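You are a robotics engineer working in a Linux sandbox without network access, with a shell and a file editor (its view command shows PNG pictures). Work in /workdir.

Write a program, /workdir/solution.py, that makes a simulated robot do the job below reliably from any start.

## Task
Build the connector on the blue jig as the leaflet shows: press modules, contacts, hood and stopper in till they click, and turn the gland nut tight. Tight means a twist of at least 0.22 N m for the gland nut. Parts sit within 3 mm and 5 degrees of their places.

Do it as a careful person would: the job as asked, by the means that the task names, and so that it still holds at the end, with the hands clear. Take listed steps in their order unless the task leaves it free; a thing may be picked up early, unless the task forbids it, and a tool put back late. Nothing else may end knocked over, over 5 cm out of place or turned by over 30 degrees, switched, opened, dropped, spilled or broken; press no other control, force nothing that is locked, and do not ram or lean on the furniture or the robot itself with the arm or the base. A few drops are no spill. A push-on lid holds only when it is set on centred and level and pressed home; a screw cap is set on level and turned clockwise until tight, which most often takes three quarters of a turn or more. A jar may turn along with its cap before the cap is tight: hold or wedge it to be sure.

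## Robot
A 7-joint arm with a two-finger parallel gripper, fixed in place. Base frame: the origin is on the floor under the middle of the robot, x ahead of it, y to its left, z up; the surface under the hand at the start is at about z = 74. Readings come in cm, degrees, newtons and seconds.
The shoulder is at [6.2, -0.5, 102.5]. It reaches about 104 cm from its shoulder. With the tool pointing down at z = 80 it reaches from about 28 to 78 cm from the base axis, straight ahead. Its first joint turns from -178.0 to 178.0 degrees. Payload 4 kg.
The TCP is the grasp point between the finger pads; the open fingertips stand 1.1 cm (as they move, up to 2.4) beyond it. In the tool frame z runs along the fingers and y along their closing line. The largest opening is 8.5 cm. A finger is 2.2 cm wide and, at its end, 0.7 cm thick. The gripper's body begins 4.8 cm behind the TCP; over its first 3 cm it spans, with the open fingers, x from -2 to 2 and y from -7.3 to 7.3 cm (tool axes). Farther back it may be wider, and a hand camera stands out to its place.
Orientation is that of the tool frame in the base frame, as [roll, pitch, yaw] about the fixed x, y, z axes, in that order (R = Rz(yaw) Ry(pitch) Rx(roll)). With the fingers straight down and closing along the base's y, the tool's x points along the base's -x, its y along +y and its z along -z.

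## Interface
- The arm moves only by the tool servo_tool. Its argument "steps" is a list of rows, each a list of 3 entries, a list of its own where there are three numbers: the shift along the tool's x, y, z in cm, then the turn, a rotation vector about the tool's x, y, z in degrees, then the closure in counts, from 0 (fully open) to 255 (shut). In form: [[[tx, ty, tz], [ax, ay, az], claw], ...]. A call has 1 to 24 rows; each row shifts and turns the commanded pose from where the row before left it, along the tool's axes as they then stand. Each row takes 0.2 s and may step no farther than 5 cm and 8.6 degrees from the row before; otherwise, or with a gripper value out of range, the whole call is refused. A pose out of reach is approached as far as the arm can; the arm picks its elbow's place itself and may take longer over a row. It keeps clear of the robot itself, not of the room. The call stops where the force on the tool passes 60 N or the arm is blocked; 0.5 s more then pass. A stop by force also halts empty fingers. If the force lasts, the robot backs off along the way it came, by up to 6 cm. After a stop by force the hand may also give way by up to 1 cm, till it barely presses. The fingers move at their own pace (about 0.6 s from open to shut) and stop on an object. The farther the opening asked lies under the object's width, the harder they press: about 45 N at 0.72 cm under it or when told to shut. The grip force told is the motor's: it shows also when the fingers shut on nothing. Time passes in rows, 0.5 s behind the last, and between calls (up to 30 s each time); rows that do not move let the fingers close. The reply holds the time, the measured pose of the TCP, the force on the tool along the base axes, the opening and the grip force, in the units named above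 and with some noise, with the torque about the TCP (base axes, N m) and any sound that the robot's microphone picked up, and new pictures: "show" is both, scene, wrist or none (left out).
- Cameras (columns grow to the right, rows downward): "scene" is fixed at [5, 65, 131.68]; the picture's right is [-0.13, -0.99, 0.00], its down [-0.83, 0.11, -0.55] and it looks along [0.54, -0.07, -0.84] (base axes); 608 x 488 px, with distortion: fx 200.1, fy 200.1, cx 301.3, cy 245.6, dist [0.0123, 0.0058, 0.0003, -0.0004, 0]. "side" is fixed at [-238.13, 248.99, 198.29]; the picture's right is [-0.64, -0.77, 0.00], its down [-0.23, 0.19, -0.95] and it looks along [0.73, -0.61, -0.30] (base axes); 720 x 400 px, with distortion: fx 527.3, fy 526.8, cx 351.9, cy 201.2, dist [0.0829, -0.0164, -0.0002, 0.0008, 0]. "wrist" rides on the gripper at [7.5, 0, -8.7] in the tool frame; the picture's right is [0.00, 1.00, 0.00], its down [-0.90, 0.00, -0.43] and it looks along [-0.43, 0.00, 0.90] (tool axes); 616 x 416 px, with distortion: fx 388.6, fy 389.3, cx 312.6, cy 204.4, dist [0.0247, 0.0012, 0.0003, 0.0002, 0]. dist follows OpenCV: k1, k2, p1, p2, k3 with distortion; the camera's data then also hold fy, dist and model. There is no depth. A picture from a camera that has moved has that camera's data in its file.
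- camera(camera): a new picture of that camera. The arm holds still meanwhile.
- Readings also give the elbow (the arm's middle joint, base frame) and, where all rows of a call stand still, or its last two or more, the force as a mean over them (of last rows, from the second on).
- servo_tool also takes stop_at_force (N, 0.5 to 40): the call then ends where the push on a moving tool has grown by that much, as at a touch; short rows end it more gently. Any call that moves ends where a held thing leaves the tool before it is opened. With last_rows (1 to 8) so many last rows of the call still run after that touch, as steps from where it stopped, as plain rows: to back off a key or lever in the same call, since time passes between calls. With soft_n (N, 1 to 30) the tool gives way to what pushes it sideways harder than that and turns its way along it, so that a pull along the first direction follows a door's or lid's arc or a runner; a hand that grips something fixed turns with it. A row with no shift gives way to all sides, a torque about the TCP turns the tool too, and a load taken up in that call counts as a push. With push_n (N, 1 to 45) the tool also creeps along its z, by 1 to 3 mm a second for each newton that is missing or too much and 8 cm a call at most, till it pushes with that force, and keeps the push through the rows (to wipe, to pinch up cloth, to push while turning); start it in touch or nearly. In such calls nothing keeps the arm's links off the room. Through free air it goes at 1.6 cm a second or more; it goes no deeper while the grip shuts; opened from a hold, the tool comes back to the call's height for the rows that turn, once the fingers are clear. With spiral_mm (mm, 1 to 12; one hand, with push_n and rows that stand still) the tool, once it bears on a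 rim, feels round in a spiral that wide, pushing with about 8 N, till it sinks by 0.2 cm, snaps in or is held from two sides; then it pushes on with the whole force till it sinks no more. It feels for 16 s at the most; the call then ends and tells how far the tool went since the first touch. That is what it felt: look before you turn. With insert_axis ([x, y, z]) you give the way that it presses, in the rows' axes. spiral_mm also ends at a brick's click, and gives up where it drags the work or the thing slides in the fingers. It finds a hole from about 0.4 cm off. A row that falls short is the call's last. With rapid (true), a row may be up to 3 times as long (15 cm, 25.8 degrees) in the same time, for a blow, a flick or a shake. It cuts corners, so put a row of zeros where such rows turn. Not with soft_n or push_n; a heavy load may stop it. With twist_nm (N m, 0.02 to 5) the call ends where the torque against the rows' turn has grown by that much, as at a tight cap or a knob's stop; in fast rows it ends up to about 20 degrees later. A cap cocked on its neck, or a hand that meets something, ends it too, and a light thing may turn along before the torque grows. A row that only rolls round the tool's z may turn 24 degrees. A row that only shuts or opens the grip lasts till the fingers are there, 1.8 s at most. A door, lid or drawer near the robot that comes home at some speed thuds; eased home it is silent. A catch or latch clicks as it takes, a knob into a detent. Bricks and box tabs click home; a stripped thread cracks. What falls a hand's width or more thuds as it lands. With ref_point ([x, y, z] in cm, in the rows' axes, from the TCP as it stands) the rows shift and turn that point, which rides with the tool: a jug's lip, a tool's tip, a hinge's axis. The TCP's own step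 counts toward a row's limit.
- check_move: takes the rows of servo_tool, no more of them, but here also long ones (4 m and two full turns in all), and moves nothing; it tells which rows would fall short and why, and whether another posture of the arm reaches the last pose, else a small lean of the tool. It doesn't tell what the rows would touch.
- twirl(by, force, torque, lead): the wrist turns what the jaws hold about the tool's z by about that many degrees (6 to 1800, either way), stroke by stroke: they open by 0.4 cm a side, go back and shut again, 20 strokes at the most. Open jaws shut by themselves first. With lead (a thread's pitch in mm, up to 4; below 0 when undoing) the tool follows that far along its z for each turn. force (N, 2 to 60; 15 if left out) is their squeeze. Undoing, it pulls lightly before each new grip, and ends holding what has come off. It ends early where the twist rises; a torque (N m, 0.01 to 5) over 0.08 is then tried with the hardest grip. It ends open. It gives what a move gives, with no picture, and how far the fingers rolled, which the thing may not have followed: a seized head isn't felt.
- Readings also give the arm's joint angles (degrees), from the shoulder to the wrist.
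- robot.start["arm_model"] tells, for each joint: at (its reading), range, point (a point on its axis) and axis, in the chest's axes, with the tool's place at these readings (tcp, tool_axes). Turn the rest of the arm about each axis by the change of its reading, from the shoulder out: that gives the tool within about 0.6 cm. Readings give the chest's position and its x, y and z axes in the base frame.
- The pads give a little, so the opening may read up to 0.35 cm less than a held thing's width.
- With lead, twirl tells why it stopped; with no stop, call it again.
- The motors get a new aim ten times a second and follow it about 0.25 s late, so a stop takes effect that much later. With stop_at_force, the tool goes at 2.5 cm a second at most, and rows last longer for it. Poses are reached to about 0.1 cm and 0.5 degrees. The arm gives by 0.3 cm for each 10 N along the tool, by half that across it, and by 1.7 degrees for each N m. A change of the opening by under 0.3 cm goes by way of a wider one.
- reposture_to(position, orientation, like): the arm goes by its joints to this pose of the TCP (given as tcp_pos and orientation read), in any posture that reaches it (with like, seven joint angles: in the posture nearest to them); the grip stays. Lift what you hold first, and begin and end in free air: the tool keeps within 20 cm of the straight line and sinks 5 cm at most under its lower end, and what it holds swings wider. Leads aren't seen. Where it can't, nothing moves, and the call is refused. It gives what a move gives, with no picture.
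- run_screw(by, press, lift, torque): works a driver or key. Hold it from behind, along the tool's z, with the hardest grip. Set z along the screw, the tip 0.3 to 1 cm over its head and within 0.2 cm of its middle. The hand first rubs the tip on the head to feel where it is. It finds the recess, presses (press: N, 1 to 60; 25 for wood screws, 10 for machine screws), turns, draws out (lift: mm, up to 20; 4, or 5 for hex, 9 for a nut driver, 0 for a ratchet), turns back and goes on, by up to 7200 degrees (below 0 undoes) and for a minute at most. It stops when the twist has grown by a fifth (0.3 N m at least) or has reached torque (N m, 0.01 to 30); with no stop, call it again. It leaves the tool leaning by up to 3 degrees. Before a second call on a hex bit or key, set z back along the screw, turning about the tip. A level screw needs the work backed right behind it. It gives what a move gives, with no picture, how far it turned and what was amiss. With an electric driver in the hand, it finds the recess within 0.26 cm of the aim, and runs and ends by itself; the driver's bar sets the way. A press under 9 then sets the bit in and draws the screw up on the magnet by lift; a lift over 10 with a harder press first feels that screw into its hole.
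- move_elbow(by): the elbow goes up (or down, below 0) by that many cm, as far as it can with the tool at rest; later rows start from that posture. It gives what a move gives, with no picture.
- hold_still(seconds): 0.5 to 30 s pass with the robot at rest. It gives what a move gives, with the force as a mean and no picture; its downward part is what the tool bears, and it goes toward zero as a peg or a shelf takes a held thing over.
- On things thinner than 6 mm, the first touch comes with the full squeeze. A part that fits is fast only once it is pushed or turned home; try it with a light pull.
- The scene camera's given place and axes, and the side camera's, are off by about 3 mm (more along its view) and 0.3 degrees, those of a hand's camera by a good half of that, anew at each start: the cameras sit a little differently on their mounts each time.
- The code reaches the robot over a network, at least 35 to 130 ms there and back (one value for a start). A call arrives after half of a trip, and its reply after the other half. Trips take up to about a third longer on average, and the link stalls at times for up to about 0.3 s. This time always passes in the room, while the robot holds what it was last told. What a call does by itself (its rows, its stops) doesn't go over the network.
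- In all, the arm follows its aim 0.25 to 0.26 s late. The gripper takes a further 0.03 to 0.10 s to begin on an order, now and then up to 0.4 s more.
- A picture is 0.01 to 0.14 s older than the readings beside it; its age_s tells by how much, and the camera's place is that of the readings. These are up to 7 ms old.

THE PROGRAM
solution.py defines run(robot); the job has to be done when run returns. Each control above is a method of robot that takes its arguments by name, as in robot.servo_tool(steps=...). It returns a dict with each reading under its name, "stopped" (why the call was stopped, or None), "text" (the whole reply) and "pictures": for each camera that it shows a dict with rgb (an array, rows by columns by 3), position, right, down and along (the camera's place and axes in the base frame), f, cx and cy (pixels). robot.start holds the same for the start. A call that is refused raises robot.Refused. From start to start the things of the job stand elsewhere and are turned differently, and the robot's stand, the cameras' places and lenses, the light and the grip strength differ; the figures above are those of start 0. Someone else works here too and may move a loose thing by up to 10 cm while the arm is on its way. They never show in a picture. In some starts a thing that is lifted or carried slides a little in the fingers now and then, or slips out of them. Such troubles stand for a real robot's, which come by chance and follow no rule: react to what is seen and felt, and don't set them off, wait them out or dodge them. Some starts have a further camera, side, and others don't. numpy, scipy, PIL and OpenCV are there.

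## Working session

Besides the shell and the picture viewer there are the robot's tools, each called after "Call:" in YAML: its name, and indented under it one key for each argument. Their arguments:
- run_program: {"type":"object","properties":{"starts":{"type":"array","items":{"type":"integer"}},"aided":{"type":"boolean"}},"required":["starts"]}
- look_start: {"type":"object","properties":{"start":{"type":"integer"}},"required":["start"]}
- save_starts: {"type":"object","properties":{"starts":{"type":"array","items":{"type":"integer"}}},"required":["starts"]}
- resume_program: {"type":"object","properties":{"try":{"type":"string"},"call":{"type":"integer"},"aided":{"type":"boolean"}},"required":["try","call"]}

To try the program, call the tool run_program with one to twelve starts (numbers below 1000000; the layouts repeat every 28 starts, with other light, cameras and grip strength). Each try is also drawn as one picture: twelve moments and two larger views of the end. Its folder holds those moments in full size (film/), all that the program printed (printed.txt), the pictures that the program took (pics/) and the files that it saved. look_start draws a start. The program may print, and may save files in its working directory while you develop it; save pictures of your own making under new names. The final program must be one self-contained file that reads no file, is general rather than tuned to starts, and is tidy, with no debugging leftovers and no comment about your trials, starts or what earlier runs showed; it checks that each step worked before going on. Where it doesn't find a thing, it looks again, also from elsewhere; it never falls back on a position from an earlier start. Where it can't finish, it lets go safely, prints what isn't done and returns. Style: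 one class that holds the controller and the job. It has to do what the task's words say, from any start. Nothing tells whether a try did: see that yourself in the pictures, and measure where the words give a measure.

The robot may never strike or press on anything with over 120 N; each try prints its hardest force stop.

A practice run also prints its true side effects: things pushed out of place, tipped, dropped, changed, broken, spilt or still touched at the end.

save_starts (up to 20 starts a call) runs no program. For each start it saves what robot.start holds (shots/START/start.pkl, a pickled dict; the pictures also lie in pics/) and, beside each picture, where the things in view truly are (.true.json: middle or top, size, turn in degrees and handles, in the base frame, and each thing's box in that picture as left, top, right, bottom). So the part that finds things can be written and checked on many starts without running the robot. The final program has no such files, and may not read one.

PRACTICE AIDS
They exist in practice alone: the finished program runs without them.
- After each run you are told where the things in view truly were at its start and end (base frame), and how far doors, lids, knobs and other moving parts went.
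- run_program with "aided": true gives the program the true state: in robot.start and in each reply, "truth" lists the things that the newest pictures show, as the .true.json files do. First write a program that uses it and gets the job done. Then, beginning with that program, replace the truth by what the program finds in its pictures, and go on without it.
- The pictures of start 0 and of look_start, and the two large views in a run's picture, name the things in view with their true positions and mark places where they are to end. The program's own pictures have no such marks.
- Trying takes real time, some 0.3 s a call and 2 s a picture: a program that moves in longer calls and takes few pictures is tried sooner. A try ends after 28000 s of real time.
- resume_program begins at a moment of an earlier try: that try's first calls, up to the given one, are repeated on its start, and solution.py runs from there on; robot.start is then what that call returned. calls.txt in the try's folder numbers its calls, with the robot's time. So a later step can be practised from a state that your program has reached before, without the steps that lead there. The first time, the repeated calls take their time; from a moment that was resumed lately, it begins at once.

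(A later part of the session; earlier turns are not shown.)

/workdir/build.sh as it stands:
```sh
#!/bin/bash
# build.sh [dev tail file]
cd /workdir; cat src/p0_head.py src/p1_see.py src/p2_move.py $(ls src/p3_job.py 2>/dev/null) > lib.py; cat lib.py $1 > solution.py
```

```bash
cd /workdir && sed -n 1,420p src/p3_job.py
```

```text
    def viewpoint(self, point, far, swing=0, slant=0, bearing=0):
        """A pose from which to see a point from about that far, if there is one. The hand is swung round the upright
        and slanted toward the robot, or toward a bearing beside it."""
        wishes = product((0, 6, 14), range(-120, 121, 30), range(-30, 41, 10))
        for more, yaw, tilt in sorted(wishes, key=lambda w: w[0] / 6 + abs(w[1] - swing) / 50 + abs(w[2] - slant) / 14):
            eye = shift(*point) @ turn(z=self.azimuth(point) + bearing) @ turn(y=-tilt) @ shift(z=far + more)
            pose = eye @ turn(z=yaw) @ turn(y=-20) @ DOWN @ shift(*-self.mount[:3, 3])
            sight = np.linspace(point, eye[:3, 3], 20)[3:]
            by_mast = self.azimuth(carry(pose, -30 * UP)) > max(MAST_AZIMUTH, self.azimuth(point) + 3)
            if (not by_mast and self.solve(pose) is not None and self.clearance([pose], 8.5, load=self.held) > 3
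                    and self.gap(self.bodies(set(self.things) - {"leaflet"}), sight).min() > 1):
                return pose
        return None

    def look_at(self, point, *wishes):
        """Pictures of a point, from as many of the viewpoints wished for as there is room for."""
        views = []
        for wish in wishes:
            pose = self.viewpoint(point, *wish)
            if pose is not None:
                self.travel(pose)
                views.append(self.snap())
        return views

    def middle(self, name):
        thing = self.things[name]
        if name in self.astray or name != "leaflet" and not is_upright(thing.pose):
            return carry(thing.pose, UP * top(thing.kind) / 2)
        return carry(thing.pose, UP * thing.kind.spots[0, 2])

    def looks(self, name):
        """Near pictures of a thing where it is taken to be; of a big one from two sides."""
        wishes = [(27, -50, 20), (27, 50, -10)] if is_big(self.things[name].kind) else [(22, 0, 0)]
        return self.look_at(self.middle(name), *wishes)

    def look_round(self, point, far):
        return self.look_at(point, (far, -30, 30, 60), (far, 0, -30, 0), (far, 30, 30, -60))

    def searches(self, name):
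        """Pictures in which to seek a thing, ever farther afield, with the place and the radius to seek it in."""
        if name in self.things:
            point = self.middle(name)
            if name not in self.astray:
                yield self.looks(name), point, 14
            yield self.look_round(point, 32), point, 15
        yield self.sweep(), None, 120
        depth, half = self.table_size / 2
        for point in carry(self.table, grid((-depth / 2, depth / 2), np.linspace(10 - half, half - 10, 5), 0)):
            if self.gap(self.bodies(set(self.things) - {"leaflet"}), point) > 3:
                yield self.look_at(point, (34,)), point, 18

    def locate(self, name):
        """Finds a thing afresh, and returns near pictures of it. A small part that is not plainly seen to stand
        is sought again as one that may have toppled."""
        if not self.held:
            self.open_to(8.5, move=False)
        if name == "stopper":  # from above, it looks the same either end up
            self.astray.add(name)
        big = is_big(KINDS[sort_of(name)])
        for views, point, radius in self.searches(name):
            fallen = name in self.astray
            found = views and self.find(views, name, point, radius, fallen)
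            if found and (fallen or point is None or np.linalg.norm(self.middle(name) - point) > 3):
                near = self.look_round(self.middle(name), 23 + 4 * big) if fallen else self.looks(name)
                views = near if len(near) > 2 * fallen else views + near
                found = self.find(views, name, self.middle(name), 4, fallen)
            if not (big or fallen or found and self.things[name].score > 0.85):
                self.astray.add(name)
            elif found:
                for other in {"housing", "hood"} & set(self.things) - {name}:
                    if apart(self.things[other].pose, self.things[name].pose) < 16:
                        self.find(views, other, self.middle(other), 4)
                self.astray.discard(name)
                self.note_room()
                return views
        if sort_of(name) in FITTINGS:
            self.astray.add(name)
        raise Trouble(f"the {name} is not to be found")

    def take_stock(self):
        """Finds the things on the table and sets the camera's place on the hand right."""
        views = self.sweep()
        if not self.find(views, "leaflet") and not self.find(self.sweep(), "leaflet"):
            raise Trouble("the leaflet is not to be found")
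        if not self.find(views, "jig"):
            self.locate("jig")
        self.find_parts(views)
        self.calibrate()
        for name in set(self.things) - {"jig"}:
            thing = self.things[name]
            near = self.showing(views, thing.kind, thing.pose)
            thing.pose = self.refine(near, name, thing.pose, self.bodies([name]))[0]
        return self.read_leaflet(views)

    def find_parts(self, views):
        """Seeks the parts, and the wooden stands where the parts that belong on them are."""
        for stand, names in (("rest", ("hood", "housing", "gasket")), ("block", COLOURS)):
            places = [self.middle(name) for name in names if self.find(views, name)]
            if places:
                self.find(views, stand, np.median(places, axis=0), 14)
        for name in ("nut", "grommet", "stopper"):
            self.find(views, name)

    def calibrate(self):
        """Fits the jig and the camera's place on the hand together, in pictures from all round."""
        for _ in range(3):
            views = self.look_at(self.middle("jig"), (27, -90, 0), (21, 0, 30), (20, 0, -20), (27, 90, 0))
            jig, mount = self.things["jig"], self.mount
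            result = self.fit(views, [(jig.kind, jig.pose)], (1, 1, 0.04, 0, 0, 5), self.bodies(["jig"]),
                              (18, 12, 8, 5, 3, 2, 2), mount_spread=(0.3, 0.3, 0.4, 0.3, 0.3, 0.3))
            if result.match > 0.7:
                jig.pose = result.motion @ jig.pose
                self.table_z = self.table[2, 3] = jig.pose[2, 3]
                return
            self.mount = mount
            self.locate("jig")
        raise Trouble("the jig cannot be measured")

    def read_leaflet(self, views):
        """The order of the modules in the leaflet's fourth picture, from the jig's -x end."""
        sheet = self.things["leaflet"].pose
        patch = grid((-0.2, 0, 0.2), (-0.25, 0, 0.25), 0)
        spots = np.c_[MODULE_SPOTS, np.zeros(4)][:, None] + patch
        for attempt in range(3):
            best = 0, ()
            for view, offset in product(views, grid(np.arange(-0.4, 0.5, 0.2), np.arange(-0.8, 0.9, 0.2), 0)):
                pixels = self.project(view, carry(sheet, spots + offset))
                share = {colour: self.lookup(self.shade(view, "grey" if colour == "white" else colour), pixels).mean(1)
                         for colour in COLOURS}
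                for order in permutations(COLOURS):
                    best = max(best, (np.prod([share[colour][k] for k, colour in enumerate(order)]), order))
            if best[0] > 0.3:
                return best[1]
            views = self.look_at(carry(sheet, spots[1, 4]), (28, 30 * attempt, 40))
        raise Trouble("the leaflet cannot be read")

    def contacts(self):
        return [name for name in self.things if sort_of(name) == "contact"]

    def find_contacts(self):
        """Notes down the contacts that stand in the block's holes; if it sees none, it looks from nearer."""
        for name in self.contacts():
            del self.things[name]
        views = self.locate("block")
        kind, line = KINDS["contact"], (np.arange(4) - 1.5) * CONTACT_PITCH
        block = self.things["block"].pose
        for _ in range(2):
            for k, hole in enumerate(grid(line, line, kind.levels[0])):
                pose, others = block @ shift(*hole), self.bodies()
                result = self.fit(views, [(kind, pose)], (0.3, 0.3, 0, 0, 0, 0), others)
                pose = result.motion @ pose
                if result.match > 0.5 and result.share > 0.25 and self.colour_share(views, kind, pose, others) > 0.4:
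                    self.things[f"contact {k}"] = SimpleNamespace(kind=kind, pose=pose)
            if self.contacts():
                return
            quarters = carry(block, grid((-5, 5), (-5, 5), BLOCK_TOP))
            views = [view for point in quarters for view in self.look_at(point, (22,))]

    # ---------------------------------------------------------------- taking parts up

    def grasps(self, name, askew, tight):
        """Ways to take a part, the handiest first, each with the fingertips' pose on it and the tool's roll."""
        fitting, part = FITTINGS[sort_of(name)], self.things[name].pose
        upended = part[2, 2] < -0.87
        by_stem = upended and name == "stopper"
        holds = STEM_HOLDS if by_stem else fitting.side_holds + fitting.spare_holds * tight if askew else fitting.holds
        leans, grasps = range(-171, 181, 9) if askew else LEANS, []
        for rank, hold in enumerate(holds):
            sides = (90, -90) if hold.by_ends else (0,)
            for yaw, side, lean in product(hold.yaws, sides, [lean for lean in leans if abs(lean) <= hold.lean]):
                sine = np.sin(np.radians(lean))
                place = shift(*hold.at, hold.low + (-1.1 if by_stem else 1.1) * abs(sine))
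                across = shift(z=hold.width / 2) @ turn(z=yaw) @ turn(x=side)
                tips = across @ place if hold.by_ends else place @ turn(z=yaw)
                stubby = hold is HOOD_NECK or upended  # the tips go past its axis, to get enough of it
                tips = tips @ shift(x=hold.aside + 0.7 * sine * stubby) @ turn(y=-lean)
                for roll in hold.rolls:
                    axes = part @ tips @ turn(x=roll)
                    slant = np.degrees(np.arccos(np.clip(axes[2, 2], -1, 1)))
                    if slant < MOST_SLANT and abs(axes[2, 1]) < 0.5:
                        swing = wrap(heading(axes[:3, 1]) - 90 - self.azimuth(part[:3, 3]))
                        missed = sum(3 + 4 * (np.linalg.norm(turn_of(inverse(miss.axes) @ axes)) < 25)
                                     for miss in self.misses if miss.name == name and miss.hold == hold)
                        cost = (2 * rank + missed + max(abs(lean) * (not tight), slant) / 8 + abs(roll) / 2.5
                                + max(abs(swing) / 200, abs(swing) / 5 - 26) + 3 * abs(axes[2, 1]) * (slant > 30))
                        grasps.append(SimpleNamespace(
                            name=name, kind=self.things[name].kind, cost=cost, hold=hold, yaw=yaw, lean=lean, roll=roll,
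                            slant=slant, tips=tips, axes=axes, opening=hold.width + (0.7 if tight else 1.4),
                            askew=askew, tight=tight, awkward=tight or abs(lean) > MOST_SLANT, lost=False))
        return sorted(grasps, key=lambda grasp: grasp.cost)

    @staticmethod
    def bite(grasp):
        """How far inside the pads' edges they bear on a round part."""
        solid = min(grasp.kind.solids, key=lambda prism: abs(2 * prism.r - grasp.hold.width))
        x, _, z = carry(grasp.grip, np.linspace(solid.z0 * UP, solid.z1 * UP, 20)).T
        return np.minimum(1.1 - np.abs(x), fingertip(grasp.hold.width) - z).max()

    def legroom(self, grasp, pose):
        """How much lower than a pose the hand can go. In a tight spot it may pass close beside things."""
        deeper = -0.5
        for _ in range(8 if grasp.tight else 1):
            spare = self.clearance([shift(z=-deeper) @ pose], grasp.hold.width, [grasp.name], margin=-9) - 0.07
            deeper = min(deeper + spare, 0.6)
            if spare < 0.02 or deeper == 0.6:
                break
        return deeper

    def reach_for(self, grasp):
        """Works a grasp out for a part where it is. Returns the hand's way to it, or None if there is no room."""
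        part, width, itself = self.things[grasp.name].pose, grasp.hold.width, [grasp.name]
        back, by_neck = DOWN @ shift(z=-fingertip(width)), grasp.hold is HOOD_NECK
        goal = part @ grasp.tips @ turn(x=grasp.roll) @ back
        deeper = 0.0
        if grasp.askew:
            deeper = self.legroom(grasp, goal)
            if deeper + 1.1 * abs(goal[2, 0]) < 0.22:
                return None
        tips = shift(*-deeper * part[2, :3] * (1, 1, not by_neck)) @ grasp.tips
        grasp.hand, grasp.approach = tips @ back, tips @ turn(x=grasp.roll) @ back
        grasp.grip, goal = inverse(grasp.hand), part @ grasp.approach
        if grasp.askew and not grasp.kind.period and not grasp.hold.by_ends:
            bite = self.bite(grasp)
            if bite < (0.16 if grasp.tight or width < 1.5 else 0.32):
                return None
            grasp.cost += 15 * max(min(0.5, 0.38 * width) - bite, 0)
        grasp.way = -goal[:3, 2] if grasp.askew else UP
        poses = [shift(*far * grasp.way) @ goal for far in (0, 1, 2, LIFT)] + [shift(z=LIFT) @ goal]
        room = self.clearance(poses, grasp.opening, () if by_neck else itself, margin=0.0 if grasp.tight else 0.6)
        if room < (-0.06 if grasp.tight else 0.04 if grasp.askew else 0.13):
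            return None
        return poses if all(self.solve(poses[k]) is not None for k in (0, -1)) else None

    def plan(self, name, seat):
        """Chooses how to hold a part where it is, best so that it can also be set on its seat. None if no way fits."""
        best, settings = None, {}
        under = ["block", "rest"] if self.floor(name, self.middle(name)) else []
        for askew, tight in ((False, False), (True, False), (True, True))[not is_upright(self.things[name].pose):]:
            for grasp in self.grasps(name, askew, tight):
                if best and grasp.cost >= best.cost - 0.3:
                    break
                poses = self.reach_for(grasp)
                if not poses:
                    continue
                room = self.clearance([shift(z=0.3 * tight) @ pose for pose in poses], grasp.opening, [name, *under])
                grasp.cost += (8 if tight else 2) * max(0, 1 - room)
                key = grasp.hold, grasp.lean, grasp.yaw * bool(grasp.kind.period)
                if seat and key not in settings:
                    settings[key] = self.plan_setting(grasp, seat)
                if seat and settings[key]:
                    grasp.cost += settings[key].cost
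                elif seat and not tight:  # it will be put down: stood up, but a contact only laid another way
                    grasp.cost += 12 + (sort_of(name) == "contact") * (grasp.slant - abs(grasp.lean)) / 8
                best = grasp if not best or grasp.cost < best.cost else best
            if best:
                break
        return best

    def plan_setting(self, load, seat):
        """The best turn for a held part on its seat, and how far short of the seat the fingers have to stop."""
        fitting = FITTINGS[sort_of(load.name)]
        options = []
        for yaw in () if load.awkward else fitting.yaws:
            across = sort_of(load.name) == "contact" and yaw not in SIDES
            yaw -= 0 if load.kind.period else load.yaw
            pose = self.things["jig"].pose @ shift(*seat) @ turn(z=yaw) @ load.hand
            roll = wrap(heading(pose[:3, 1]) + 90 - self.azimuth(pose[:3, 3]))
            backdrop = carry(inverse(self.table), pose[:3, 3] - 1.1 * (seat[2] + 7) * pose[:3, 0])
            dark = load.kind.colour == "black" and np.any(np.abs(backdrop[:2]) > self.table_size / 2)
            options.append((abs(roll) / 200 + 0.5 * dark + 2.5 * across, yaw, pose))
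        best, others = None, set(self.things) - {"jig"}
        openings = [load.hold.width + 0.7]
        if sort_of(load.name) == "contact":
            openings.append(0)  # its neighbour must not get between the pads

        def is_clear(pose, z):
            return all(self.clearance([shift(z=z) @ pose], opening, others) > 0.04 for opening in openings)

        for cost, yaw, pose in sorted(options, key=lambda option: option[0]):
            above = shift(z=fitting.mouth + 3) @ pose
            if (best and cost >= best.cost) or not is_clear(pose, fitting.stands):
                continue
            room = self.clearance([pose, above], load.hold.width + 1, [load.name, "jig"])
            if room > 0.5 and self.solve(pose) is not None and self.solve(above) is not None:
                short = next((z for z in np.arange(-0.7, fitting.stands, 0.1) if is_clear(pose, z)), fitting.stands)
                cost += max(0, short - 1.2) + max(0, 2.5 - room)
                if not best or cost < best.cost:
                    best = SimpleNamespace(cost=cost, yaw=yaw, short=short)
        return best

    def track(self, name, views, spread=0.4, least=0.5):
        """Fits a thing to new pictures where it is taken to be, or close by. Returns whether it is there."""
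        thing, others = self.things[name], self.bodies([name])
        leans = 1.5 if 0.87 < thing.pose[2, 2] < 0.9995 else 0
        spin = 3 if thing.kind.period or not is_upright(thing.pose) else 0

        def fitted(start):
            result = self.fit(views, [(thing.kind, start)], (spread, spread, 0.1 * leans, leans, leans, spin), others,
                              (14, 9, 5, 3, 2), frame=shift(*start[:3, 3]))
            return result.match, result.motion @ start

        match, pose = fitted(thing.pose)
        if match < 0.62:
            offsets = np.r_[ring(0.8, 0), ring(1.6, 0)[:8 * is_big(thing.kind)]]
            beside = max((fitted(shift(*offset) @ thing.pose) for offset in offsets), key=lambda fit: fit[0])
            match, pose = beside if beside[0] > match + 0.08 else (match, pose)
        if match < least or match < 0.72 and self.colour_share(views, thing.kind, pose, others) < 0.45:
            return False
        thing.pose = pose
        return True

    def shoves(self, name):
        """Ways to push a part toward more room, the best first, as the shut hand's first pose and the push."""
        thing, others = self.things[name], self.bodies([name])
        points = carry(thing.pose, np.r_[skin(thing.kind), flanks(thing.kind)])
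        edges = [heading(self.things[stand].pose[:3, 0]) for stand in set(self.things) & set(STANDS + ("leaflet",))]
        pushes = []
        for bearing, far in product(np.add.outer(edges, range(0, 360, 30)).ravel(), (2.5, 5, 8, 12)):
            push = far * turn(z=bearing)[:3, 0]
            swept = points + np.linspace(0, 1, 9)[:, None, None] * push
            gaps = self.gap(others, swept).min(1)
            inside = np.all(np.abs(carry(inverse(self.table), swept[-1])[:, :2]) < self.table_size / 2 - 5)
            if inside and gaps.min() > min(gaps[0], 0) - 0.2:
                pushes.append((far / 10 - min(gaps[-1], 2), bearing, push))
        for _, bearing, push in sorted(pushes, key=lambda option: option[0])[:60]:
            frame = shift(*points.mean(0)[:2], points[:, 2].min()) @ turn(z=bearing)
            rear = frame @ shift(*min(carry(inverse(frame), points), key=lambda point: point[0]) * (1, 0.7, 0))
            for tilt, aside, yaw in product((0, 15, -15, 30, -30), (0, 0.5, -0.5, 1, -1), range(0, 360, 90)):
                pose = rear @ shift(-1.6, aside) @ turn(x=tilt) @ turn(z=yaw) @ DOWN @ shift(z=-fingertip(0))
                tips = carry(pose, grid((-1.1, 1.1), (-0.7, 0.7), fingertip(0)))
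                yield shift(z=max(frame[2, 3], self.table_z) + 0.25 - tips[:, 2].min()) @ pose, push

    def shove(self, name):
        """Gently pushes a part that cannot be taken where it lies."""
        for start, push in self.shoves(name):
            poses = [shift(*t * push + z * UP) @ start for t in np.linspace(0, 1, 9) for z in (0, 1.5, 5)]
            if (self.clearance(poses, 0, [name], margin=0.1) > 0.1
                    and all(self.solve(poses[k]) is not None for k in (0, 2, -1))):
                self.open_to(0)
                self.travel(poses[2])
                self.sink(start, (3,))
                if not self.lower(start, 0, 5, 0.35) or self.over(start) < 0.3:
                    self.line(shift(*push) @ self.tool, 0.25, stop_at_force=5)
                    self.things[name].pose = shift(*(self.tool - start)[:2, 3]) @ self.things[name].pose
                return

    def hover(self, name, seat):
        """Brings the open hand over a part and measures it there. Returns the grasp and its depth."""
        confirmed = False
        for _ in range(3):
            load = self.plan(name, seat)
            if not load:
                self.astray.add(name)
                if name in self.cornered:
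                    self.shove(name)
                self.cornered.add(name)
                raise Trouble(f"no way to hold the {name}")
            part = self.things[name].pose
            goal = part @ load.approach
            width = load.hold.width
            tips = carry(goal, grid((-1.1, 1.1), (-width / 2, width / 2), fingertip(width)))
            depth = np.max(carry(part, skin(load.kind)) @ load.way) - np.min(tips @ load.way)
            self.open_to(load.opening, move=False)
            far = depth + 2.5 + 2 * is_big(load.kind)
            self.misses.append(load)
            self.travel(self.raised(shift(*far * load.way) @ goal, 0))
            self.misses.pop()
            if self.track(name, [self.snap()], least=0.7 if name == "stopper" else 0.5) or confirmed:
                return load, depth
            if load.askew:
                self.astray.add(name)
            elif sort_of(name) == "contact":
                self.find_contacts()
                break
            self.locate(name)
            confirmed = apart(self.things[name].pose, part) < 0.3
        raise Trouble(f"the {name} is not where it was")

    def pick(self, name, seat=None):
        """Takes a part up."""
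        if name not in self.things or name in self.astray or name in ("housing", "hood"):
            self.locate(name)
        if name in COLOURS and not is_upright(self.things[name].pose) and not self.contacts():
            self.find_contacts()  # a slanted hand has to keep clear of them
        load, depth = self.hover(name, seat)
        goal = self.things[name].pose @ load.approach
        self.misses.append(load)
        if load.askew or not is_big(load.kind) and sort_of(name) != "contact":
            self.astray.add(name)  # a grasp that fails may topple it
        self.sink(goal, (depth + 0.6,), slack=0.08 if load.tight else 0.2, way=load.way)
        if self.lower(goal, 0.1, 6, 0.35, load.way) and self.over(goal, load.way) > 0.3:
            raise Trouble(f"the fingers touched something beside the {name}")
        self.sink(goal, (), slack=0.12, way=load.way)
        miss = inverse(self.tool) @ goal
        self.open_to(0)
        if abs(self.reading["grip_width"] - load.hold.width) > 0.4:
            raise Trouble(f"the fingers did not shut on the {name}")
        self.misses.pop()
        self.astray.discard(name)
        load.grip = load.taken = shift(miss[0, 3], 0, miss[2, 3]) @ turn(y=turn_of(miss)[1]) @ inverse(load.hand)
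        del self.things[name]
        load.attitude = shift(*-self.tool[:3, 3]) @ self.tool
        self.held, self.clicked, self.second_look = load, False, True
        self.lift(LIFT)
        self.check_grip()

    def holds(self):
        gone = self.held.lost or "left the tool" in str(self.reading["stopped"])
        return self.reading["grip_width"] > 0.7 * self.held.hold.width - 0.2 and not gone

    def check_grip(self):
        if not self.holds():
            raise Trouble(f"the {self.held.name} has left the fingers")

    def check_hold(self):
        """Takes a picture and measures how the part lies in the fingers, where it may have slid down and swung."""
        self.check_grip()
        load, view = self.held, self.snap()
        frame, best = self.tool @ shift(z=1.5), (0.0, None)
        loose = load.askew and load.hold.width < 2 or load.hold is HOOD_NECK
```

```bash
cd /workdir && sed -n 420,800p src/p3_job.py; cat final_tail.py
```

```text
        loose = load.askew and load.hold.width < 2 or load.hold is HOOD_NECK
        leaning = abs(load.lean) > 32
        for drop, swing in SLIDES:
            if abs(swing) > 20 * drop + 24 * leaning:
                continue
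            spread = ((0.08, 0.05, 0.15, 2, 2, 2) if loose else (0.2, 0.05, 0.3, 0, 4, 0) if swing or leaning
                      else (0.05, 0.05, 0.3, 0, 1, 0))
            pose = shift(z=-drop) @ frame @ turn(y=swing) @ inverse(frame) @ self.tool @ load.taken
            result = self.fit([view], [(load.kind, pose)], spread, [], in_hand=True, frame=frame)
            doubt = bool(drop or swing) * (0.11 + 0.02 * drop + abs(swing) / 500 + 2 / max(result.count, 1))
            best = max(best, (result.match - doubt, result.motion @ pose), key=lambda fit: fit[0])
            if best[0] > 0.8:
                break
        load.grip = inverse(self.tool) @ best[1] if best[0] > 0.5 else load.taken
        if np.linalg.norm(turn_of(load.grip @ inverse(load.taken))) > 14:
            load.taken, load.awkward = load.grip, True
        load.lost = load.hold.width < 0.3 and best[0] < 0.3  # the opening does not tell so thin a hold from none
        self.check_grip()
        return view

    # ---------------------------------------------------------------- setting parts in

    def measure_assembly(self, view, hover):
        """Measures the assembly past the part in the hand, from where that hides it least."""
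        jig = self.things["jig"]

        def shown(pose):
            moved = SimpleNamespace(**{**vars(view), "tool": pose})
            points, _, outward, _ = self.contour(moved, jig.kind, jig.pose)
            return self.in_sight(moved, points + 0.06 * outward, self.bodies(), view.free).sum()

        if not is_big(self.held.kind) and self.track("jig", [view], 0.3):
            return True
        poses = [shift(*hover[:3, 1] * side + (0, 0, up)) @ hover
                 for side, up in ((8, 1), (-8, 1), (11, 6), (-11, 6), (7, 12), (-7, 12))]
        poses = [pose for pose in poses if self.solve(pose) is not None
                 and self.clearance([pose], self.reading["grip_width"], load=self.held) > 1.5]
        for pose in sorted(poses, key=lambda pose: apart(pose, hover) - shown(pose) / 3)[:2]:
            self.travel(pose)
            if self.track("jig", [self.snap()], 0.3):
                return True
        return False

    def bring(self, seat):
        """Carries the held part over its seat and measures both. Returns the plan for setting it."""
        load, fitting = self.held, FITTINGS[sort_of(self.held.name)]
        for _ in range(3):
            setting = self.plan_setting(load, seat)
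            if not setting:
                raise Trouble(f"no way to set the {load.name}")
            height = max(fitting.mouth, top(self.kinds["jig"]) - seat[2]) + 2.5
            hover = shift(z=height) @ self.seated(seat, setting.yaw)
            self.travel(hover)
            view = self.check_hold()
            if not load.awkward and not self.measure_assembly(view, hover):
                before = self.things["jig"].pose
                self.locate("jig")
                if np.abs(self.things["jig"].pose - before).max() > 0.3:
                    continue
            if apart(self.tool, hover) > 2:
                self.travel(hover)
                self.check_hold()
            if load.awkward:
                raise Trouble(f"the {load.name} has swung in the fingers")
            return setting
        raise Trouble("the assembly cannot be measured")

    def seated(self, seat, yaw):
        """The tool's pose when the held part is on its seat."""
        return self.things["jig"].pose @ shift(*seat) @ turn(z=yaw) @ inverse(self.held.grip)

    def let_go(self):
        load = self.held
        self.open_to(load.hold.width + 0.7)
        self.things[load.name] = SimpleNamespace(kind=load.kind, pose=self.tool @ load.grip)
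        self.held = None

    def free_place(self):
        """A pose in which to set the held part on the table, so that it is easy to take up again:
        upright if it can stand so, else on its side, else as it lay."""
        load, opening = self.held, self.held.hold.width + 1.4
        lean = np.degrees(np.arctan2(load.grip[0, 2], -load.grip[2, 2]))
        tilts = () if load.tight else (90, -90, 0) if sort_of(load.name) == "contact" else (0, 90, -90)
        hands = [turn(y=tilt - lean) @ DOWN for tilt in tilts if abs(lean - tilt) < MOST_SLANT + 5]
        places = grid(*(np.arange(3 - half, half - 3, 2) for half in self.table_size / 2), 0)
        for attitude in hands + [load.attitude]:
            options = []
            for hand in (turn(z=yaw) @ attitude for yaw in range(0, 360, 15)):
                foot = places[:, None] + carry(hand @ load.grip, skin(load.kind)[::3]) * (1, 1, 0) + 0.7 * UP
                room = np.minimum(self.gap(self.bodies(), carry(self.table, foot), 7.0).min(1),
                                  (self.table_size / 2 - np.abs(foot[..., :2])).min((1, 2)) - 1)
                for place, spare in zip(places[room > 1], room[room > 1]):
                    pose = self.table @ shift(*place) @ hand
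                    roll = wrap(heading(pose[:3, 1]) + 90 - self.azimuth(pose[:3, 3]))
                    strain = max(abs(np.linalg.norm((pose[:3, 3] - self.shoulder)[:2]) - 52) - 12, 0)
                    options.append((apart(pose, self.tool) - 6 * spare + abs(roll) / 15 + 3 * strain, pose))
            options.sort(key=lambda option: option[0])
            for _, pose in options[:600:2] + options[600::len(options) // 300 + 1]:
                axis = (pose @ load.grip)[:3, 2]
                bearing = heading(-axis) if abs(axis[2]) < 0.7 else heading(pose[:3, 1]) + 90
                again = shift(*pose[:3, 3] + 2.5 * UP) @ turn(z=bearing) @ turn(y=-45 * (axis[2] < 0.7)) @ DOWN
                poses = [shift(z=-self.height(pose)) @ pose, again]
                above = [shift(z=LIFT) @ pose for pose in poses]
                if all(self.solve(pose) is not None for pose in poses + above) and self.clearance(above, opening) > 2:
                    return poses[0]
        raise Trouble(f"no place to put the {load.name} down")

    def put_down(self):
        """Sets the held part on a free place on the table."""
        name, goal = self.held.name, self.free_place()
        self.travel(shift(z=LIFT) @ goal)
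        self.check_hold()
        goal = shift(z=-self.height(goal)) @ goal
        self.sink(goal, (1.2,), slack=0.5)
        self.lower(goal, -0.6, 3, 0.2)
        self.let_go()
        self.line(self.tool @ shift(z=-top(self.things[name].kind) - 0.5), 1.0)
        self.astray.add(name)

    def insert(self, seat):
        """Sets the held part in, as far as the fingers can follow it, and lets go of it."""
        load, fitting = self.held, FITTINGS[sort_of(self.held.name)]
        setting = self.bring(seat)
        goal = self.seated(seat, setting.yaw)
        unslid = self.things["jig"].pose @ shift(*seat) @ load.hand
        force = 16 if fitting.clicks and not load.askew else 8
        self.sink(goal, (fitting.mouth + 1.1, fitting.mouth + 0.45), load.grip[:3, 3])
        self.clicked = False
        stuck = felt_round = False
        for _ in range(6):
            self.check_grip()
            left = self.over(goal)
            if self.clicked or left < fitting.stands + 0.2 or stuck and felt_round:
                break
            if stuck:
                self.send([self.tool] * 8, push_n=force, insert_axis=(-self.tool[2, :3]).tolist(), spiral_mm=4)
                stuck, felt_round = False, True
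            else:
                self.lower(unslid, setting.short + 0.15, force, 0.22)
                stuck = left - self.over(goal) < 0.12
        dragged = (self.tool - goal)[:2, 3]
        if not self.clicked and self.over(goal) > fitting.stands + 0.3:
            raise Trouble(f"the {load.name} does not go in")
        if np.linalg.norm(dragged) > 0.45:
            self.things["jig"].pose = shift(*dragged) @ self.things["jig"].pose
        self.let_go()
        self.astray.add(load.name)

    def hand_over(self, point, opening, roll=0):
        """The upright tool's pose with its fingertips at a point; roll is counted from the arm's own direction."""
        return shift(*point) @ turn(z=self.azimuth(point) + roll) @ DOWN @ shift(z=-fingertip(opening))

    def press(self, name, seat, force):
        """Presses a part down with the shut fingers. Returns how far it is still over its seat."""
        part = self.things[name]
        crown = carry(self.things["jig"].pose, np.add(seat, (0, 0, top(part.kind))))
        goal = self.hand_over(crown, 0, heading(self.tool[:3, 1]) + 90 - self.azimuth(crown))
        start = max(part.pose[2, 3] + top(part.kind) - crown[2], 0) + 0.9
        self.lift(start + 0.3 - self.over(goal))
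        self.open_to(0)
        self.sink(goal, (start,), slack=0.15)
        self.lower(goal, -1.2, force, 0.2)
        left = self.over(goal)
        part.pose = self.things["jig"].pose @ shift(*seat) @ shift(z=left)
        self.lift(2)
        return left

    def lies_on(self, name, seat, view):
        """Whether a picture from above shows a part in its place, or so little over it that it stands by itself."""
        self.track("jig", [view], 0.3)
        kind, stands, others = self.things[name].kind, FITTINGS[sort_of(name)].stands, self.bodies([name])
        for height in np.arange(0, stands, 1.0):
            pose = self.things["jig"].pose @ shift(*seat) @ shift(z=height)
            result = self.fit([view], [(kind, pose)], (0.1, 0.1, 0.3, 1, 1, 0.5), others, (4, 3, 2))
            if (result.match > 0.6 and np.all(np.abs(result.change) < (0.25, 0.25, 0.8, 2.8, 2.8, 2))
                    and self.colour_share([view], kind, result.motion @ pose, others) > 0.45):
                self.things[name].pose = result.motion @ pose
                return True
        return False

    def tighten(self, seat):
        """Turns the nut clockwise, stroke by stroke, till it has twice stood up to the twist asked for."""
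        hold = FITTINGS["nut"].holds[0]
        point = carry(self.things["jig"].pose, np.add(seat, (0, 0, hold.low)))
        for first, count in ((96, 24), (130, 12), (-34, 12)):
            stroke = [self.hand_over(point, hold.width, first - 8 * k) for k in range(count + 1)]
            if self.clearance(stroke, hold.width + 1.2, ["jig", "nut"]) > 1:
                break
        else:
            raise Trouble("no room to turn the nut")
        if self.tool[2, 2] > -0.995 or apart(self.tool, stroke[0]) > 2:
            self.lift(LIFT)
            self.travel(shift(z=LIFT) @ stroke[0])
        for _ in range(300 // count):
            self.open_to(hold.width + 1.2, move=False)
            self.roll_to(stroke[0])
            self.open_to(0)
            if abs(self.reading["grip_width"] - hold.width) > 0.4:
                raise Trouble("the fingers did not shut on the nut")
            resists = self.send([self.tool @ turn(z=8 * k) for k in range(1, count + 1)], push_n=8,
                                twist_nm=0.4 * NUT_TWIST)
            self.open_to(hold.width + 1.2)
            self.mind_elbow()
            if resists and self.twist(stroke[0], hold) and self.twist(stroke[0], hold):
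                self.lift(LIFT)
                return
        raise Trouble("the nut does not get tight")

    def roll_to(self, pose):
        """Rolls the open hand about its own axis, the way that keeps the wrist in its range, and comes to a pose."""
        rolls = [wrap(heading(tool[:3, 1]) + 90 - self.azimuth(pose[:3, 3])) for tool in (self.tool, pose)]
        turns = np.linspace(rolls[0] - rolls[1], 0, int(abs(rolls[0] - rolls[1]) / 22) + 2)
        self.line(pose @ turn(z=-turns[0]))
        if self.send([self.tool @ turn(z=turns[0] - angle) for angle in turns[1:]]):
            raise Trouble("stopped while turning back: " + self.reading["stopped"])
        self.sink(pose, (), slack=0.1)

    def twist(self, pose, hold):
        """Takes a fresh grip on the nut and turns it slowly. Returns whether the twist rose to what is asked."""
        self.roll_to(pose)
        self.open_to(0)
        stopped = self.send([self.tool @ turn(z=2 * k) for k in range(1, 25)], push_n=8, twist_nm=NUT_TWIST)
        self.open_to(hold.width + 1.2)
        return bool(stopped) and "torque" in stopped

    def make_fast(self, name, seat):
        """Brings a part that stands in its place home, and checks that it is."""
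        if name == "nut":
            self.tighten(seat)
            seat = np.subtract(seat, (0, 0, NUT_TRAVEL))
            home = abs(self.press(name, seat, 6)) < 0.4
        elif name == "grommet":
            home = abs(self.press(name, seat, 10)) < 0.25
        elif not FITTINGS[sort_of(name)].clicks:
            self.lift(4)
            self.open_to(8.5, move=False)
            self.lift(3)
            home = self.lies_on(name, seat, self.snap())
        elif self.clicked:
            self.lift(top(self.things[name].kind) + 0.5)
            home = True
        else:
            for force in (22, 35):
                level = abs(self.press(name, seat, force)) < 0.4
                home = level and self.clicked
                if home:
                    break
            if level and not home and self.fitted[-1][0] == "gasket":
                self.astray.discard(name)
                self.turn_housing(name)
                return
        if not home:
            raise Trouble(f"the {name} is not home")
        self.astray.discard(name)
        del self.things[name]
        self.fitted.append((name, seat))
        self.note_assembly()

    def note_assembly(self):
        kind = KINDS["jig"]
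        for name, seat in self.fitted:
            kind = joined(kind, KINDS[sort_of(name)], seat)
        self.kinds["jig"] = self.things["jig"].kind = kind

    # ---------------------------------------------------------------- the job

    def steps(self, order):
        """The leaflet's steps as parts and their seats in the jig's frame."""
        cells = [(k - 1.5) * CELL_PITCH for k in range(4)]
        return [("housing", (0, 0, JIG_TOP)), ("gasket", (0, 0, 3.8)),
                *((colour, (x, 0, 2.0)) for colour, x in zip(order, cells)),
                *(("contact", (x, y, 4.4)) for x in cells for y in (-HOLE_Y, HOLE_Y)),
                ("hood", (0, 0, 4.5)), ("grommet", (0, 0, 10.95)), ("nut", (0, 0, 12.1)), ("stopper", (0, 0, 12.55))]

    def turn_housing(self, module):
        """The cells are keyed, and the housing looks the same from both sides. A first module that goes all the way
        in without a click shows it to be the wrong way round: the parts come off, to be fitted anew."""
        self.turns += 1
        if self.turns > 2:
            raise Trouble(f"the {module} module does not click")
        print("The first module does not click: turning the housing round.")
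        self.keep_trying(self.set_aside, module)
        for _ in range(2):
            name, seat = self.fitted.pop()
            self.note_assembly()
            pose = self.things["jig"].pose @ shift(*seat) @ turn(z=180)
            self.things[name] = SimpleNamespace(kind=KINDS[name], pose=pose)
            if name == "gasket":
                self.keep_trying(self.set_aside, name)

    def set_aside(self, name):
        if not self.held:
            self.pick(name)
        self.put_down()

    def next_contact(self):
        """The contact to fit next: one that has fallen, else the nearest."""
        fallen = [name for name in self.astray if sort_of(name) == "contact"]
        if not fallen and not self.contacts():
            self.find_contacts()
        names = fallen or sorted(self.contacts(), key=lambda name: apart(self.things[name].pose, self.tool))
        if not names:
            self.astray.add("contact")
        return names[0] if names else "contact"

    def has_landed(self, name, seat):
        """Whether a part that was last seen near its seat stands in its place."""
        point = carry(self.things["jig"].pose, np.add(seat, (0, 0, top(KINDS[sort_of(name)]))))
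        if not (self.second_look or name == "nut") or name not in self.astray & set(self.things):
            return False
        self.second_look = False
        if np.linalg.norm((self.middle(name) - point)[:2]) > 4:
            return False
        self.open_to(8.5, move=False)
        views = self.look_at(point, (22, 0, 30))
        if not self.track("jig", views, 0.3):
            self.locate("jig")
        if not views or not self.lies_on(name, seat, views[0]):
            return False
        point = carry(self.things["jig"].pose, np.add(seat, (0, 0, top(KINDS[sort_of(name)]))))
        self.travel(self.hand_over(point + 5 * UP, 8.5))
        return True

    def do_step(self, sort, seat):
        """Takes a part, sets it on its seat and makes it fast. One that lies awkwardly is first put down elsewhere."""
        name = self.held.name if self.held else self.next_contact() if sort == "contact" else sort
        if not self.has_landed(name, seat):
            for _ in range(3):
                if not self.held:
                    self.pick(name, seat)
                if self.plan_setting(self.held, seat):
                    break
                self.put_down()
            else:
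                raise Trouble(f"no way to set the {name}")
            self.insert(seat)
        self.make_fast(name, seat)

    def keep_trying(self, action, *arguments):
        """Runs an action; after a mishap it backs off and runs it anew."""
        for attempt in range(1, 13):
            try:
                return action(*arguments)
            except (Trouble, self.robot.Refused) as trouble:
                print(f"Trouble: {trouble}")
                self.back_off(put_down=attempt % 2 == 0)
        raise Defeat("the step fails again and again")

    def back_off(self, put_down):
        """Draws the hand up after a mishap, and notes a part that has left it."""
        if self.held and not self.holds():
            name = self.held.name
            self.let_go()
            self.things[name].pose[2, 3] = self.table_z + self.floor(name, self.things[name].pose[:3, 3])
            self.astray.add(name)
        elif not self.held and self.claw == 255 and self.reading["grip_width"] > 0.3:
            self.open_to(min(self.reading["grip_width"] + 1, 8.5))
        self.line(shift(z=np.clip(14 - self.height(self.tool), 0, 5)) @ self.tool, 1.0)
        if self.held and put_down:
            try:
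                self.put_down()
            except (Trouble, self.robot.Refused):
                self.back_off(put_down=False)

    def build(self):
        """Does the whole job, and ends with the hand empty and clear."""
        steps = self.steps(COLOURS)
        try:
            steps = self.steps(self.keep_trying(self.take_stock))
            while len(self.fitted) < len(steps):
                self.keep_trying(self.do_step, *steps[len(self.fitted)])
            print("The connector is built.")
        except Defeat as defeat:
            print(f"Giving up: {defeat}. Not fitted:", ", ".join(name for name, _ in steps[len(self.fitted):]))
        self.back_off(put_down=True)
        if self.held:
            self.lower(self.tool, -self.height(self.tool), 3, 0.3)
            self.let_go()
        self.line(self.raised(self.tool, 10), 1.5)


def run(robot):
    ConnectorBuilder(robot).build()
```

```bash
cd /workdir && ls runs/048_start7 runs/048_start7/film | head -40; grep -n 'UNTWIST \[57, 7' -B30 -A25 runs/048_start7/trace.txt | cut -c1-220
```

```text
runs/048_start7:
calls.txt
film
film.png
log.pkl
pics
printed.txt
solution.py
trace.txt

runs/048_start7/film:
00_0s.png
01_67s.png
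02_119s.png
03_189s.png
04_305s.png
05_479s.png
06_716s.png
07_993s.png
08_1259s.png
09_1557s.png
10_1925s.png
11_2261s.png
238- find block True 0.98 [49.97 45.95 75.33]
239- plan contact 5 (1.0, 2.45) yaw 45 lean 0 roll 0 tight 0 slant 0 cost 0.10 cpu 0
240-  #171 servo 12  p[47.47, 43.13, 83.78] f[0.3, 0.6, -1.0] tq0.0 w2.41 j3 -2.6 j7 -2.4   
241- pic 31 contact snap<hover
242- track contact 5 True m0.79 s0.61 [-0.01 -0.05  0.    0.    0.    0.  ] [47.37 43.28 76.68] err [-0.03 -0.02 -0.02] yaw 0.0 tilt 0.0/0
243-  #173 servo 4 {'stop_at_force': 8} p[47.35, 43.5, 82.07] f[0.2, 0.5, 0.9] tq-0.01 w2.35 j3 -2.7 j7 -2.4   
244-  #174 servo 1  p[47.37, 43.29, 81.96] f[-0.4, -0.2, 0.6] tq0.0 w2.4 j3 -2.7 j7 -2.2   
245-  #175 servo 8 {'stop_at_force': 6} p[47.35, 43.27, 79.38] f[1.0, -0.7, 0.4] tq0.01 w2.38 j3 -2.6 j7 -2.3   
246-  #176 servo 1  p[47.25, 43.3, 79.43] f[0.9, -0.1, 0.7] tq0.0 w1.02 j3 -2.6 j7 -2.4   
247-  #177 servo 3  p[47.39, 43.09, 82.86] f[0.6, -0.8, -0.1] tq0.04 w1.02 j3 -2.8 j7 -2.1   
248-  #178 servo 9  p[51.25, 35.32, 83.94] f[0.2, 0.9, 0.0] tq-0.01 w1.02 j3 2.9 j7 20.4   
249-  #179 servo 7 {'stop_at_force': 6} p[51.29, 35.28, 79.89] f[0.2, -1.5, -0.4] tq-0.02 w1.02 j3 4.7 j7 17.4   
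250- INJECT contact 5 by block T [-2.1 25.2  1.5]
251-  #180 servo 1  p[51.27, 35.27, 79.86] f[0.8, -0.6, 0.0] tq-0.03 w2.44 j3 4.7 j7 17.3   
252- TROUBLE injected
253-  #181 servo 1  p[51.27, 35.27, 79.85] f[0.8, 0.3, -0.3] tq-0.02 w1.75 j3 4.7 j7 17.3   
254-  #182 servo 6  p[51.28, 35.37, 84.86] f[0.4, 0.7, 0.3] tq-0.01 w1.75 j3 2.2 j7 20.9   
255-== CK contact call 182 t=366.6 cpu=28
256-  #183 servo 18  p[50.67, 22.18, 93.5] f[-0.5, 0.9, 0.3] tq0.04 w8.52 j3 -39.2 j7 63.6   
257- pic 32 contact snap<look_at
258-  #185 servo 13  p[54.99, 37.47, 97.41] f[-1.1, -0.2, 0.0] tq-0.02 w8.52 j3 -4.3 j7 -2.0   
259- pic 33 contact snap<look_at
260-  #187 servo 14  p[38.91, 38.41, 92.92] f[0.9, -0.5, -0.7] tq0.0 w8.52 j3 28.7 j7 -98.8   
261- pic 34 contact snap<look_at
262- find contact 5 True 0.70 [50.35 34.47 74.5 ] err [-0.05 -0.03  0.  ] yaw -0.0 tilt 90.0/90
263-  #189 servo 24  p[47.19, 28.03, 87.5] f[0.2, -0.5, -0.7] tq-0.03 w8.52 j3 -41.0 j7 6.5   
264-  #190 servo 2  p[47.16, 27.7, 85.12] f[0.3, -0.5, -0.9] tq0.01 w8.52 j3 -41.8 j7 7.6   
265-  #191 move_ 0 {'by': 3.572205211153374} p[47.16, 27.7, 85.14] f[-0.2, -1.1, 0.2] tq-0.02 w8.52 j3 -24.2 j7 -97.7   
266-  #192 servo 9  p[47.33, 27.84, 109.88] f[0.2, 0.7, 0.1] tq-0.03 w8.52 j3 42.7 j7 -174.9   
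267-  #193 repos 0  p[44.97, 26.24, 118.95] f[0.0, 0.7, 0.8] tq-0.01 w8.52 j3 1.1 j7 0.1   
268: UNTWIST [57, 7, 43, 102, 142, -53, -175] hops 1 True held False None
269-  #194 servo 14  p[47.23, 27.54, 84.9] f[-0.5, -0.8, 0.2] tq-0.02 w8.52 j3 -7.0 j7 74.1   
270- pic 35 contact snap<look_at
271-  #196 servo 21  p[51.67, 38.18, 87.07] f[0.2, 0.9, -0.1] tq-0.01 w8.52 j3 25.8 j7 -24.7   
272- pic 36 contact snap<look_at
273-  #198 servo 15  p[41.42, 37.8, 83.37] f[0.1, 0.6, 1.0] tq-0.01 w8.52 j3 59.4 j7 -91.1   
274-  #199 move_ 0 {'by': 10.172538788589847} p[41.43, 37.84, 83.35] f[0.2, 0.0, -0.4] tq-0.01 w8.52 j3 20.9 j7 -132.3   
275- pic 37 contact snap<look_at
276- find contact 5 True 0.79 [50.33 34.42 74.5 ] err [-0.07 -0.08  0.  ] yaw -0.0 tilt 90.0/90
277- TROUBLE no way to hold the contact 5
278-  #201 servo 6  p[41.45, 37.98, 88.53] f[-0.3, 0.2, -1.0] tq0.0 w8.52 j3 20.5 j7 -126.6   
279-== CK contact call 201 t=430.0 cpu=40
280-  #202 servo 24  p[39.48, 24.02, 85.95] f[0.6, -0.6, -0.5] tq0.02 w8.52 j3 -48.8 j7 31.9   
281-  #203 servo 6  p[50.08, 20.52, 91.1] f[-0.5, 0.8, -0.5] tq-0.04 w8.52 j3 -65.7 j7 59.4   
282-  #204 move_ 0 {'by': 10.777159978891547} p[50.09, 20.55, 91.07] f[0.8, -0.2, -0.3] tq-0.01 w8.52 j3 -3.2 j7 115.8   
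283- pic 38 contact snap<look_at
284-  #206 servo 14  p[53.27, 36.66, 95.8] f[0.5, -0.7, 0.4] tq0.03 w8.52 j3 23.4 j7 9.8   
285- pic 39 contact snap<look_at
286-  #208 servo 14  p[36.99, 37.72, 91.3] f[-0.7, 0.3, 0.2] tq0.0 w8.52 j3 63.8 j7 -66.4   
287-  #209 move_ 0 {'by': 8.143226859068506} p[37.02, 37.74, 91.29] f[-0.2, -0.6, 0.0] tq0.01 w8.52 j3 13.5 j7 -110.8   
288- pic 40 contact snap<look_at
289- find contact 5 True 0.77 [50.34 34.48 74.5 ] err [-0.06 -0.02  0.  ] yaw 0.0 tilt 90.0/90
290-  #211 servo 24  p[47.24, 27.84, 88.96] f[-0.1, -0.2, 0.5] tq0.0 w8.52 j3 -43.2 j7 -10.3   
291-  #212 servo 3  p[47.42, 27.89, 84.95] f[0.5, 0.3, 0.1] tq0.0 w8.52 j3 -40.5 j7 -8.9   
292-  #213 move_ 0 {'by': 3.3170214579241986} p[47.84, 27.94, 85.1] f[-0.9, -0.9, -0.3] tq-0.04 w8.52 j3 -24.4 j7 -94.6   
293-  #214 servo 9  p[47.47, 27.9, 109.98] f[-0.7, 1.0, 0.6] tq-0.01 w8.52 j3 41.2 j7 -175.6   
```

```bash
cd /workdir && grep -n 'shoved' -B9 runs/048_start7/trace.txt | cut -c1-170 | grep -v 'pic \|servo 1[0-9] \|move_' | sed -n 1,60p; cat runs/048_start7/printed.txt | tail -5
```

```text
303- find contact 5 True 0.82 [50.34 34.42 74.5 ] err [-0.06 -0.08  0.  ] yaw -0.0 tilt 90.0/90
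304-  #223 servo 1  p[41.52, 37.98, 83.3] f[0.3, -0.1, 0.3] tq0.01 w0.02 j3 13.8 j7 -135.5   
305-  #224 servo 20  p[46.32, 34.08, 81.55] f[0.1, 0.3, 0.2] tq-0.01 w0.02 j3 -38.0 j7 7.0   
307-  #226 servo 4 {'stop_at_force': 8} p[46.29, 33.72, 79.61] f[0.1, -0.1, -0.8] tq0.01 w0.02 j3 -5.5 j7 31.0   
308-  #227 servo 1  p[46.39, 33.85, 79.73] f[0.8, -0.4, -0.5] tq-0.04 w0.02 j3 -5.5 j7 30.9   
309-  #228 servo 9 {'stop_at_force': 5} p[46.46, 33.77, 76.56] f[-0.9, -0.6, -0.5] tq-0.01 w0.02 j3 -5.3 j7 30.7   
311: TROUBLE shoved 1.6 cpu22
--
329- find contact 5 True 0.82 [51.29 34.32 74.5 ] err [-0.01 -0.08  0.  ] yaw -0.0 tilt 90.0/90
330-  #244 servo 1  p[42.39, 38.0, 82.94] f[-0.3, -0.1, -0.1] tq-0.02 w0.0 j3 18.3 j7 -132.9   
331-  #245 servo 24  p[44.75, 32.46, 79.99] f[0.4, -0.1, 0.5] tq-0.02 w0.0 j3 -37.2 j7 44.9   
332-  #246 servo 7  p[47.58, 33.68, 81.63] f[0.0, 0.4, 0.5] tq-0.04 w0.0 j3 -51.4 j7 90.7   
334-  #248 servo 5 {'stop_at_force': 8} p[47.23, 33.67, 79.66] f[0.6, 0.6, -0.7] tq0.0 w0.0 j3 -12.1 j7 116.2   
335-  #249 servo 1  p[47.31, 33.77, 79.8] f[-0.5, -0.3, 0.6] tq0.01 w0.0 j3 -12.2 j7 116.2   
338: TROUBLE shoved 2.6 cpu14
--
356- find contact 5 True 0.75 [52.83 34.54 74.37] err [-0.07  0.04 -0.13] yaw 0.0 tilt 86.0/90
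357-  #266 servo 1  p[44.05, 38.53, 82.98] f[0.6, -1.2, 0.1] tq-0.03 w0.0 j3 13.1 j7 -133.8   
359-  #268 servo 5 {'stop_at_force': 8} p[49.0, 33.78, 79.67] f[-0.8, 0.9, 0.1] tq0.01 w0.0 j3 -14.5 j7 -57.6   
360-  #269 servo 1  p[49.05, 33.85, 79.67] f[0.2, 0.8, 0.0] tq-0.02 w0.0 j3 -14.5 j7 -57.5   
361-  #270 servo 1  p[48.94, 33.91, 79.68] f[0.3, 0.5, -0.2] tq-0.01 w0.0 j3 -14.5 j7 -57.6   
362-  #271 servo 9 {'stop_at_force': 5} p[48.88, 33.98, 77.23] f[0.1, -0.4, 0.7] tq-0.03 w0.0 j3 -13.8 j7 -58.3 stopped in row 9: TOUCH  
363: TROUBLE shoved 0.0 cpu18
--
382- find contact 5 True 0.78 [52.87 34.52 74.5 ] err [-0.03  0.02  0.  ] yaw -0.0 tilt 90.0/90
383-  #287 servo 1  p[44.2, 38.2, 83.27] f[0.7, -0.6, -0.2] tq0.0 w0.0 j3 12.7 j7 -133.7   
385-  #289 servo 4 {'stop_at_force': 8} p[49.09, 33.95, 79.76] f[-0.3, 0.2, -0.5] tq-0.01 w0.0 j3 -16.2 j7 -58.3   
386-  #290 servo 9 {'stop_at_force': 5} p[49.08, 33.87, 76.91] f[-0.6, -0.4, 0.3] tq0.01 w0.0 j3 -15.5 j7 -59.0 stopped in row 9: TOUCH  
388: TROUBLE shoved 2.6 cpu16
--
398- find contact 5 True 0.66 [54.45 34.91 74.49] err [-0.05  0.11 -0.01] yaw -0.0 tilt 90.0/90
405- find contact 5 True 0.80 [54.46 34.78 74.52] err [-0.04 -0.02  0.02] yaw 0.0 tilt 90.0/90
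406: TROUBLE shoved 0.0 cpu27
--
453- find contact 4 True 0.70 [54.83 33.18 74.5 ] err [ 0.03 -0.12  0.  ] yaw -0.0 tilt 90.0/90
454-  #339 servo 7  p[51.07, 34.85, 86.52] f[1.1, 0.8, 0.7] tq0.01 w8.54 j3 -3.6 j7 -64.0   
456-  #341 servo 8  p[56.36, 38.66, 92.66] f[-0.1, 0.0, -0.8] tq-0.02 w8.54 j3 -1.1 j7 -65.7   
460- find contact 4 True 0.84 [50.75 34.94 74.5 ] err [-0.05 -0.06  0.  ] yaw 0.0 tilt 90.0/90
461: TROUBLE shoved 0.0 cpu23
--
480- UNTWIST [55, 8, 41, 100, 142, -53, -176] hops 1 True held False None
488- find contact 4 True 0.87 [54.81 33.25 74.49] err [ 0.01 -0.05 -0.01] yaw 0.0 tilt 90.0/90
489: TROUBLE shoved 0.0 cpu24
--
499- find contact 4 True 0.72 [54.84 33.18 74.5 ] err [ 0.04 -0.12  0.  ] yaw 0.0 tilt 90.0/90
500-  #374 servo 7  p[50.85, 34.76, 86.75] f[0.5, 0.2, -0.7] tq0.01 w8.54 j3 1.1 j7 -62.1   
502-  #376 servo 8  p[56.3, 38.42, 92.28] f[-0.7, -0.4, -0.1] tq-0.02 w8.54 j3 2.8 j7 -64.1   
506- find contact 4 True 0.71 [54.8  33.21 74.5 ] err [ 0.   -0.09  0.  ] yaw -0.0 tilt 90.0/90
507: TROUBLE shoved 0.0 cpu26
--
517- find contact 4 True 0.67 [54.8  33.18 74.52] err [ 0.   -0.12  0.02] yaw 0.0 tilt 90.0/90
518-  #387 servo 7  p[50.81, 34.84, 86.75] f[-0.2, 0.2, 0.0] tq-0.02 w8.54 j3 0.6 j7 -60.9   
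520-  #389 servo 8  p[56.58, 38.35, 92.47] f[0.4, -0.4, 0.9] tq-0.01 w8.54 j3 3.0 j7 -64.2   
524- find contact 4 True 0.74 [50.8  34.96 74.5 ] err [ 0.   -0.04  0.  ] yaw -0.0 tilt 90.0/90
525: TROUBLE shoved 0.0 cpu27
--
544- UNTWIST [48, 10, 33, 98, 141, -53, -175] hops 1 True held False None
552- find contact 4 True 0.81 [54.79 33.28 74.5 ] err [-0.01 -0.02  0.  ] yaw 0.0 tilt 90.0/90
553: TROUBLE shoved 0.0 cpu26
--
FAILED ('contact',)
FAILED ('contact',)
The connector is built.
```

```bash
cd /workdir && export OMP_NUM_THREADS=1 OPENBLAS_NUM_THREADS=1 && ls runs/048_start7/pics | sed -n 1,6p; cat t89.py | head -30
```

```text
000_scene.json
000_scene.png
000_side.json
000_side.png
000_wrist.json
000_wrist.png
from g46 import *
ims=[]; lab=[]; G={}
for a in sys.argv[1:]:
    run,i,*n=a.split(':'); i=int(i); g=G.setdefault(run,None) or Gym(run); G[run]=g
    b=g.at(min(i+1,len(g.L)-1)); b0=g.at(i)
    names=n or [x for x in b0.astray if x in b0.things]
    if not n and names and names[0] not in b.things: b=b0
    v=g.view(b,i); ims.append(crop(b,v,(names or ['jig'])[0],125,1.12)); lab.append(a[4:])
mont(ims,'tmp/a.png',4,1,lab)
```

```bash
cd /workdir && ./build.sh final_tail.py && cp solution.py final_v4.py && rm -rf src_049 && cp -r src src_049 && awk 'length>120' solution.py | wc -l && python -m pyflakes solution.py 2>&1 | head; python -c "import solution" && grep -n 'print(' solution.py
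```

```text
0
python3.13: No module named pyflakes
1836:        print("The first module does not click: turning the housing round.")
1900:                print(f"Trouble: {trouble}")
1927:            print("The connector is built.")
1929:            print(f"Giving up: {defeat}. Not fitted:", ", ".join(name for name, _ in steps[len(self.fitted):]))
```

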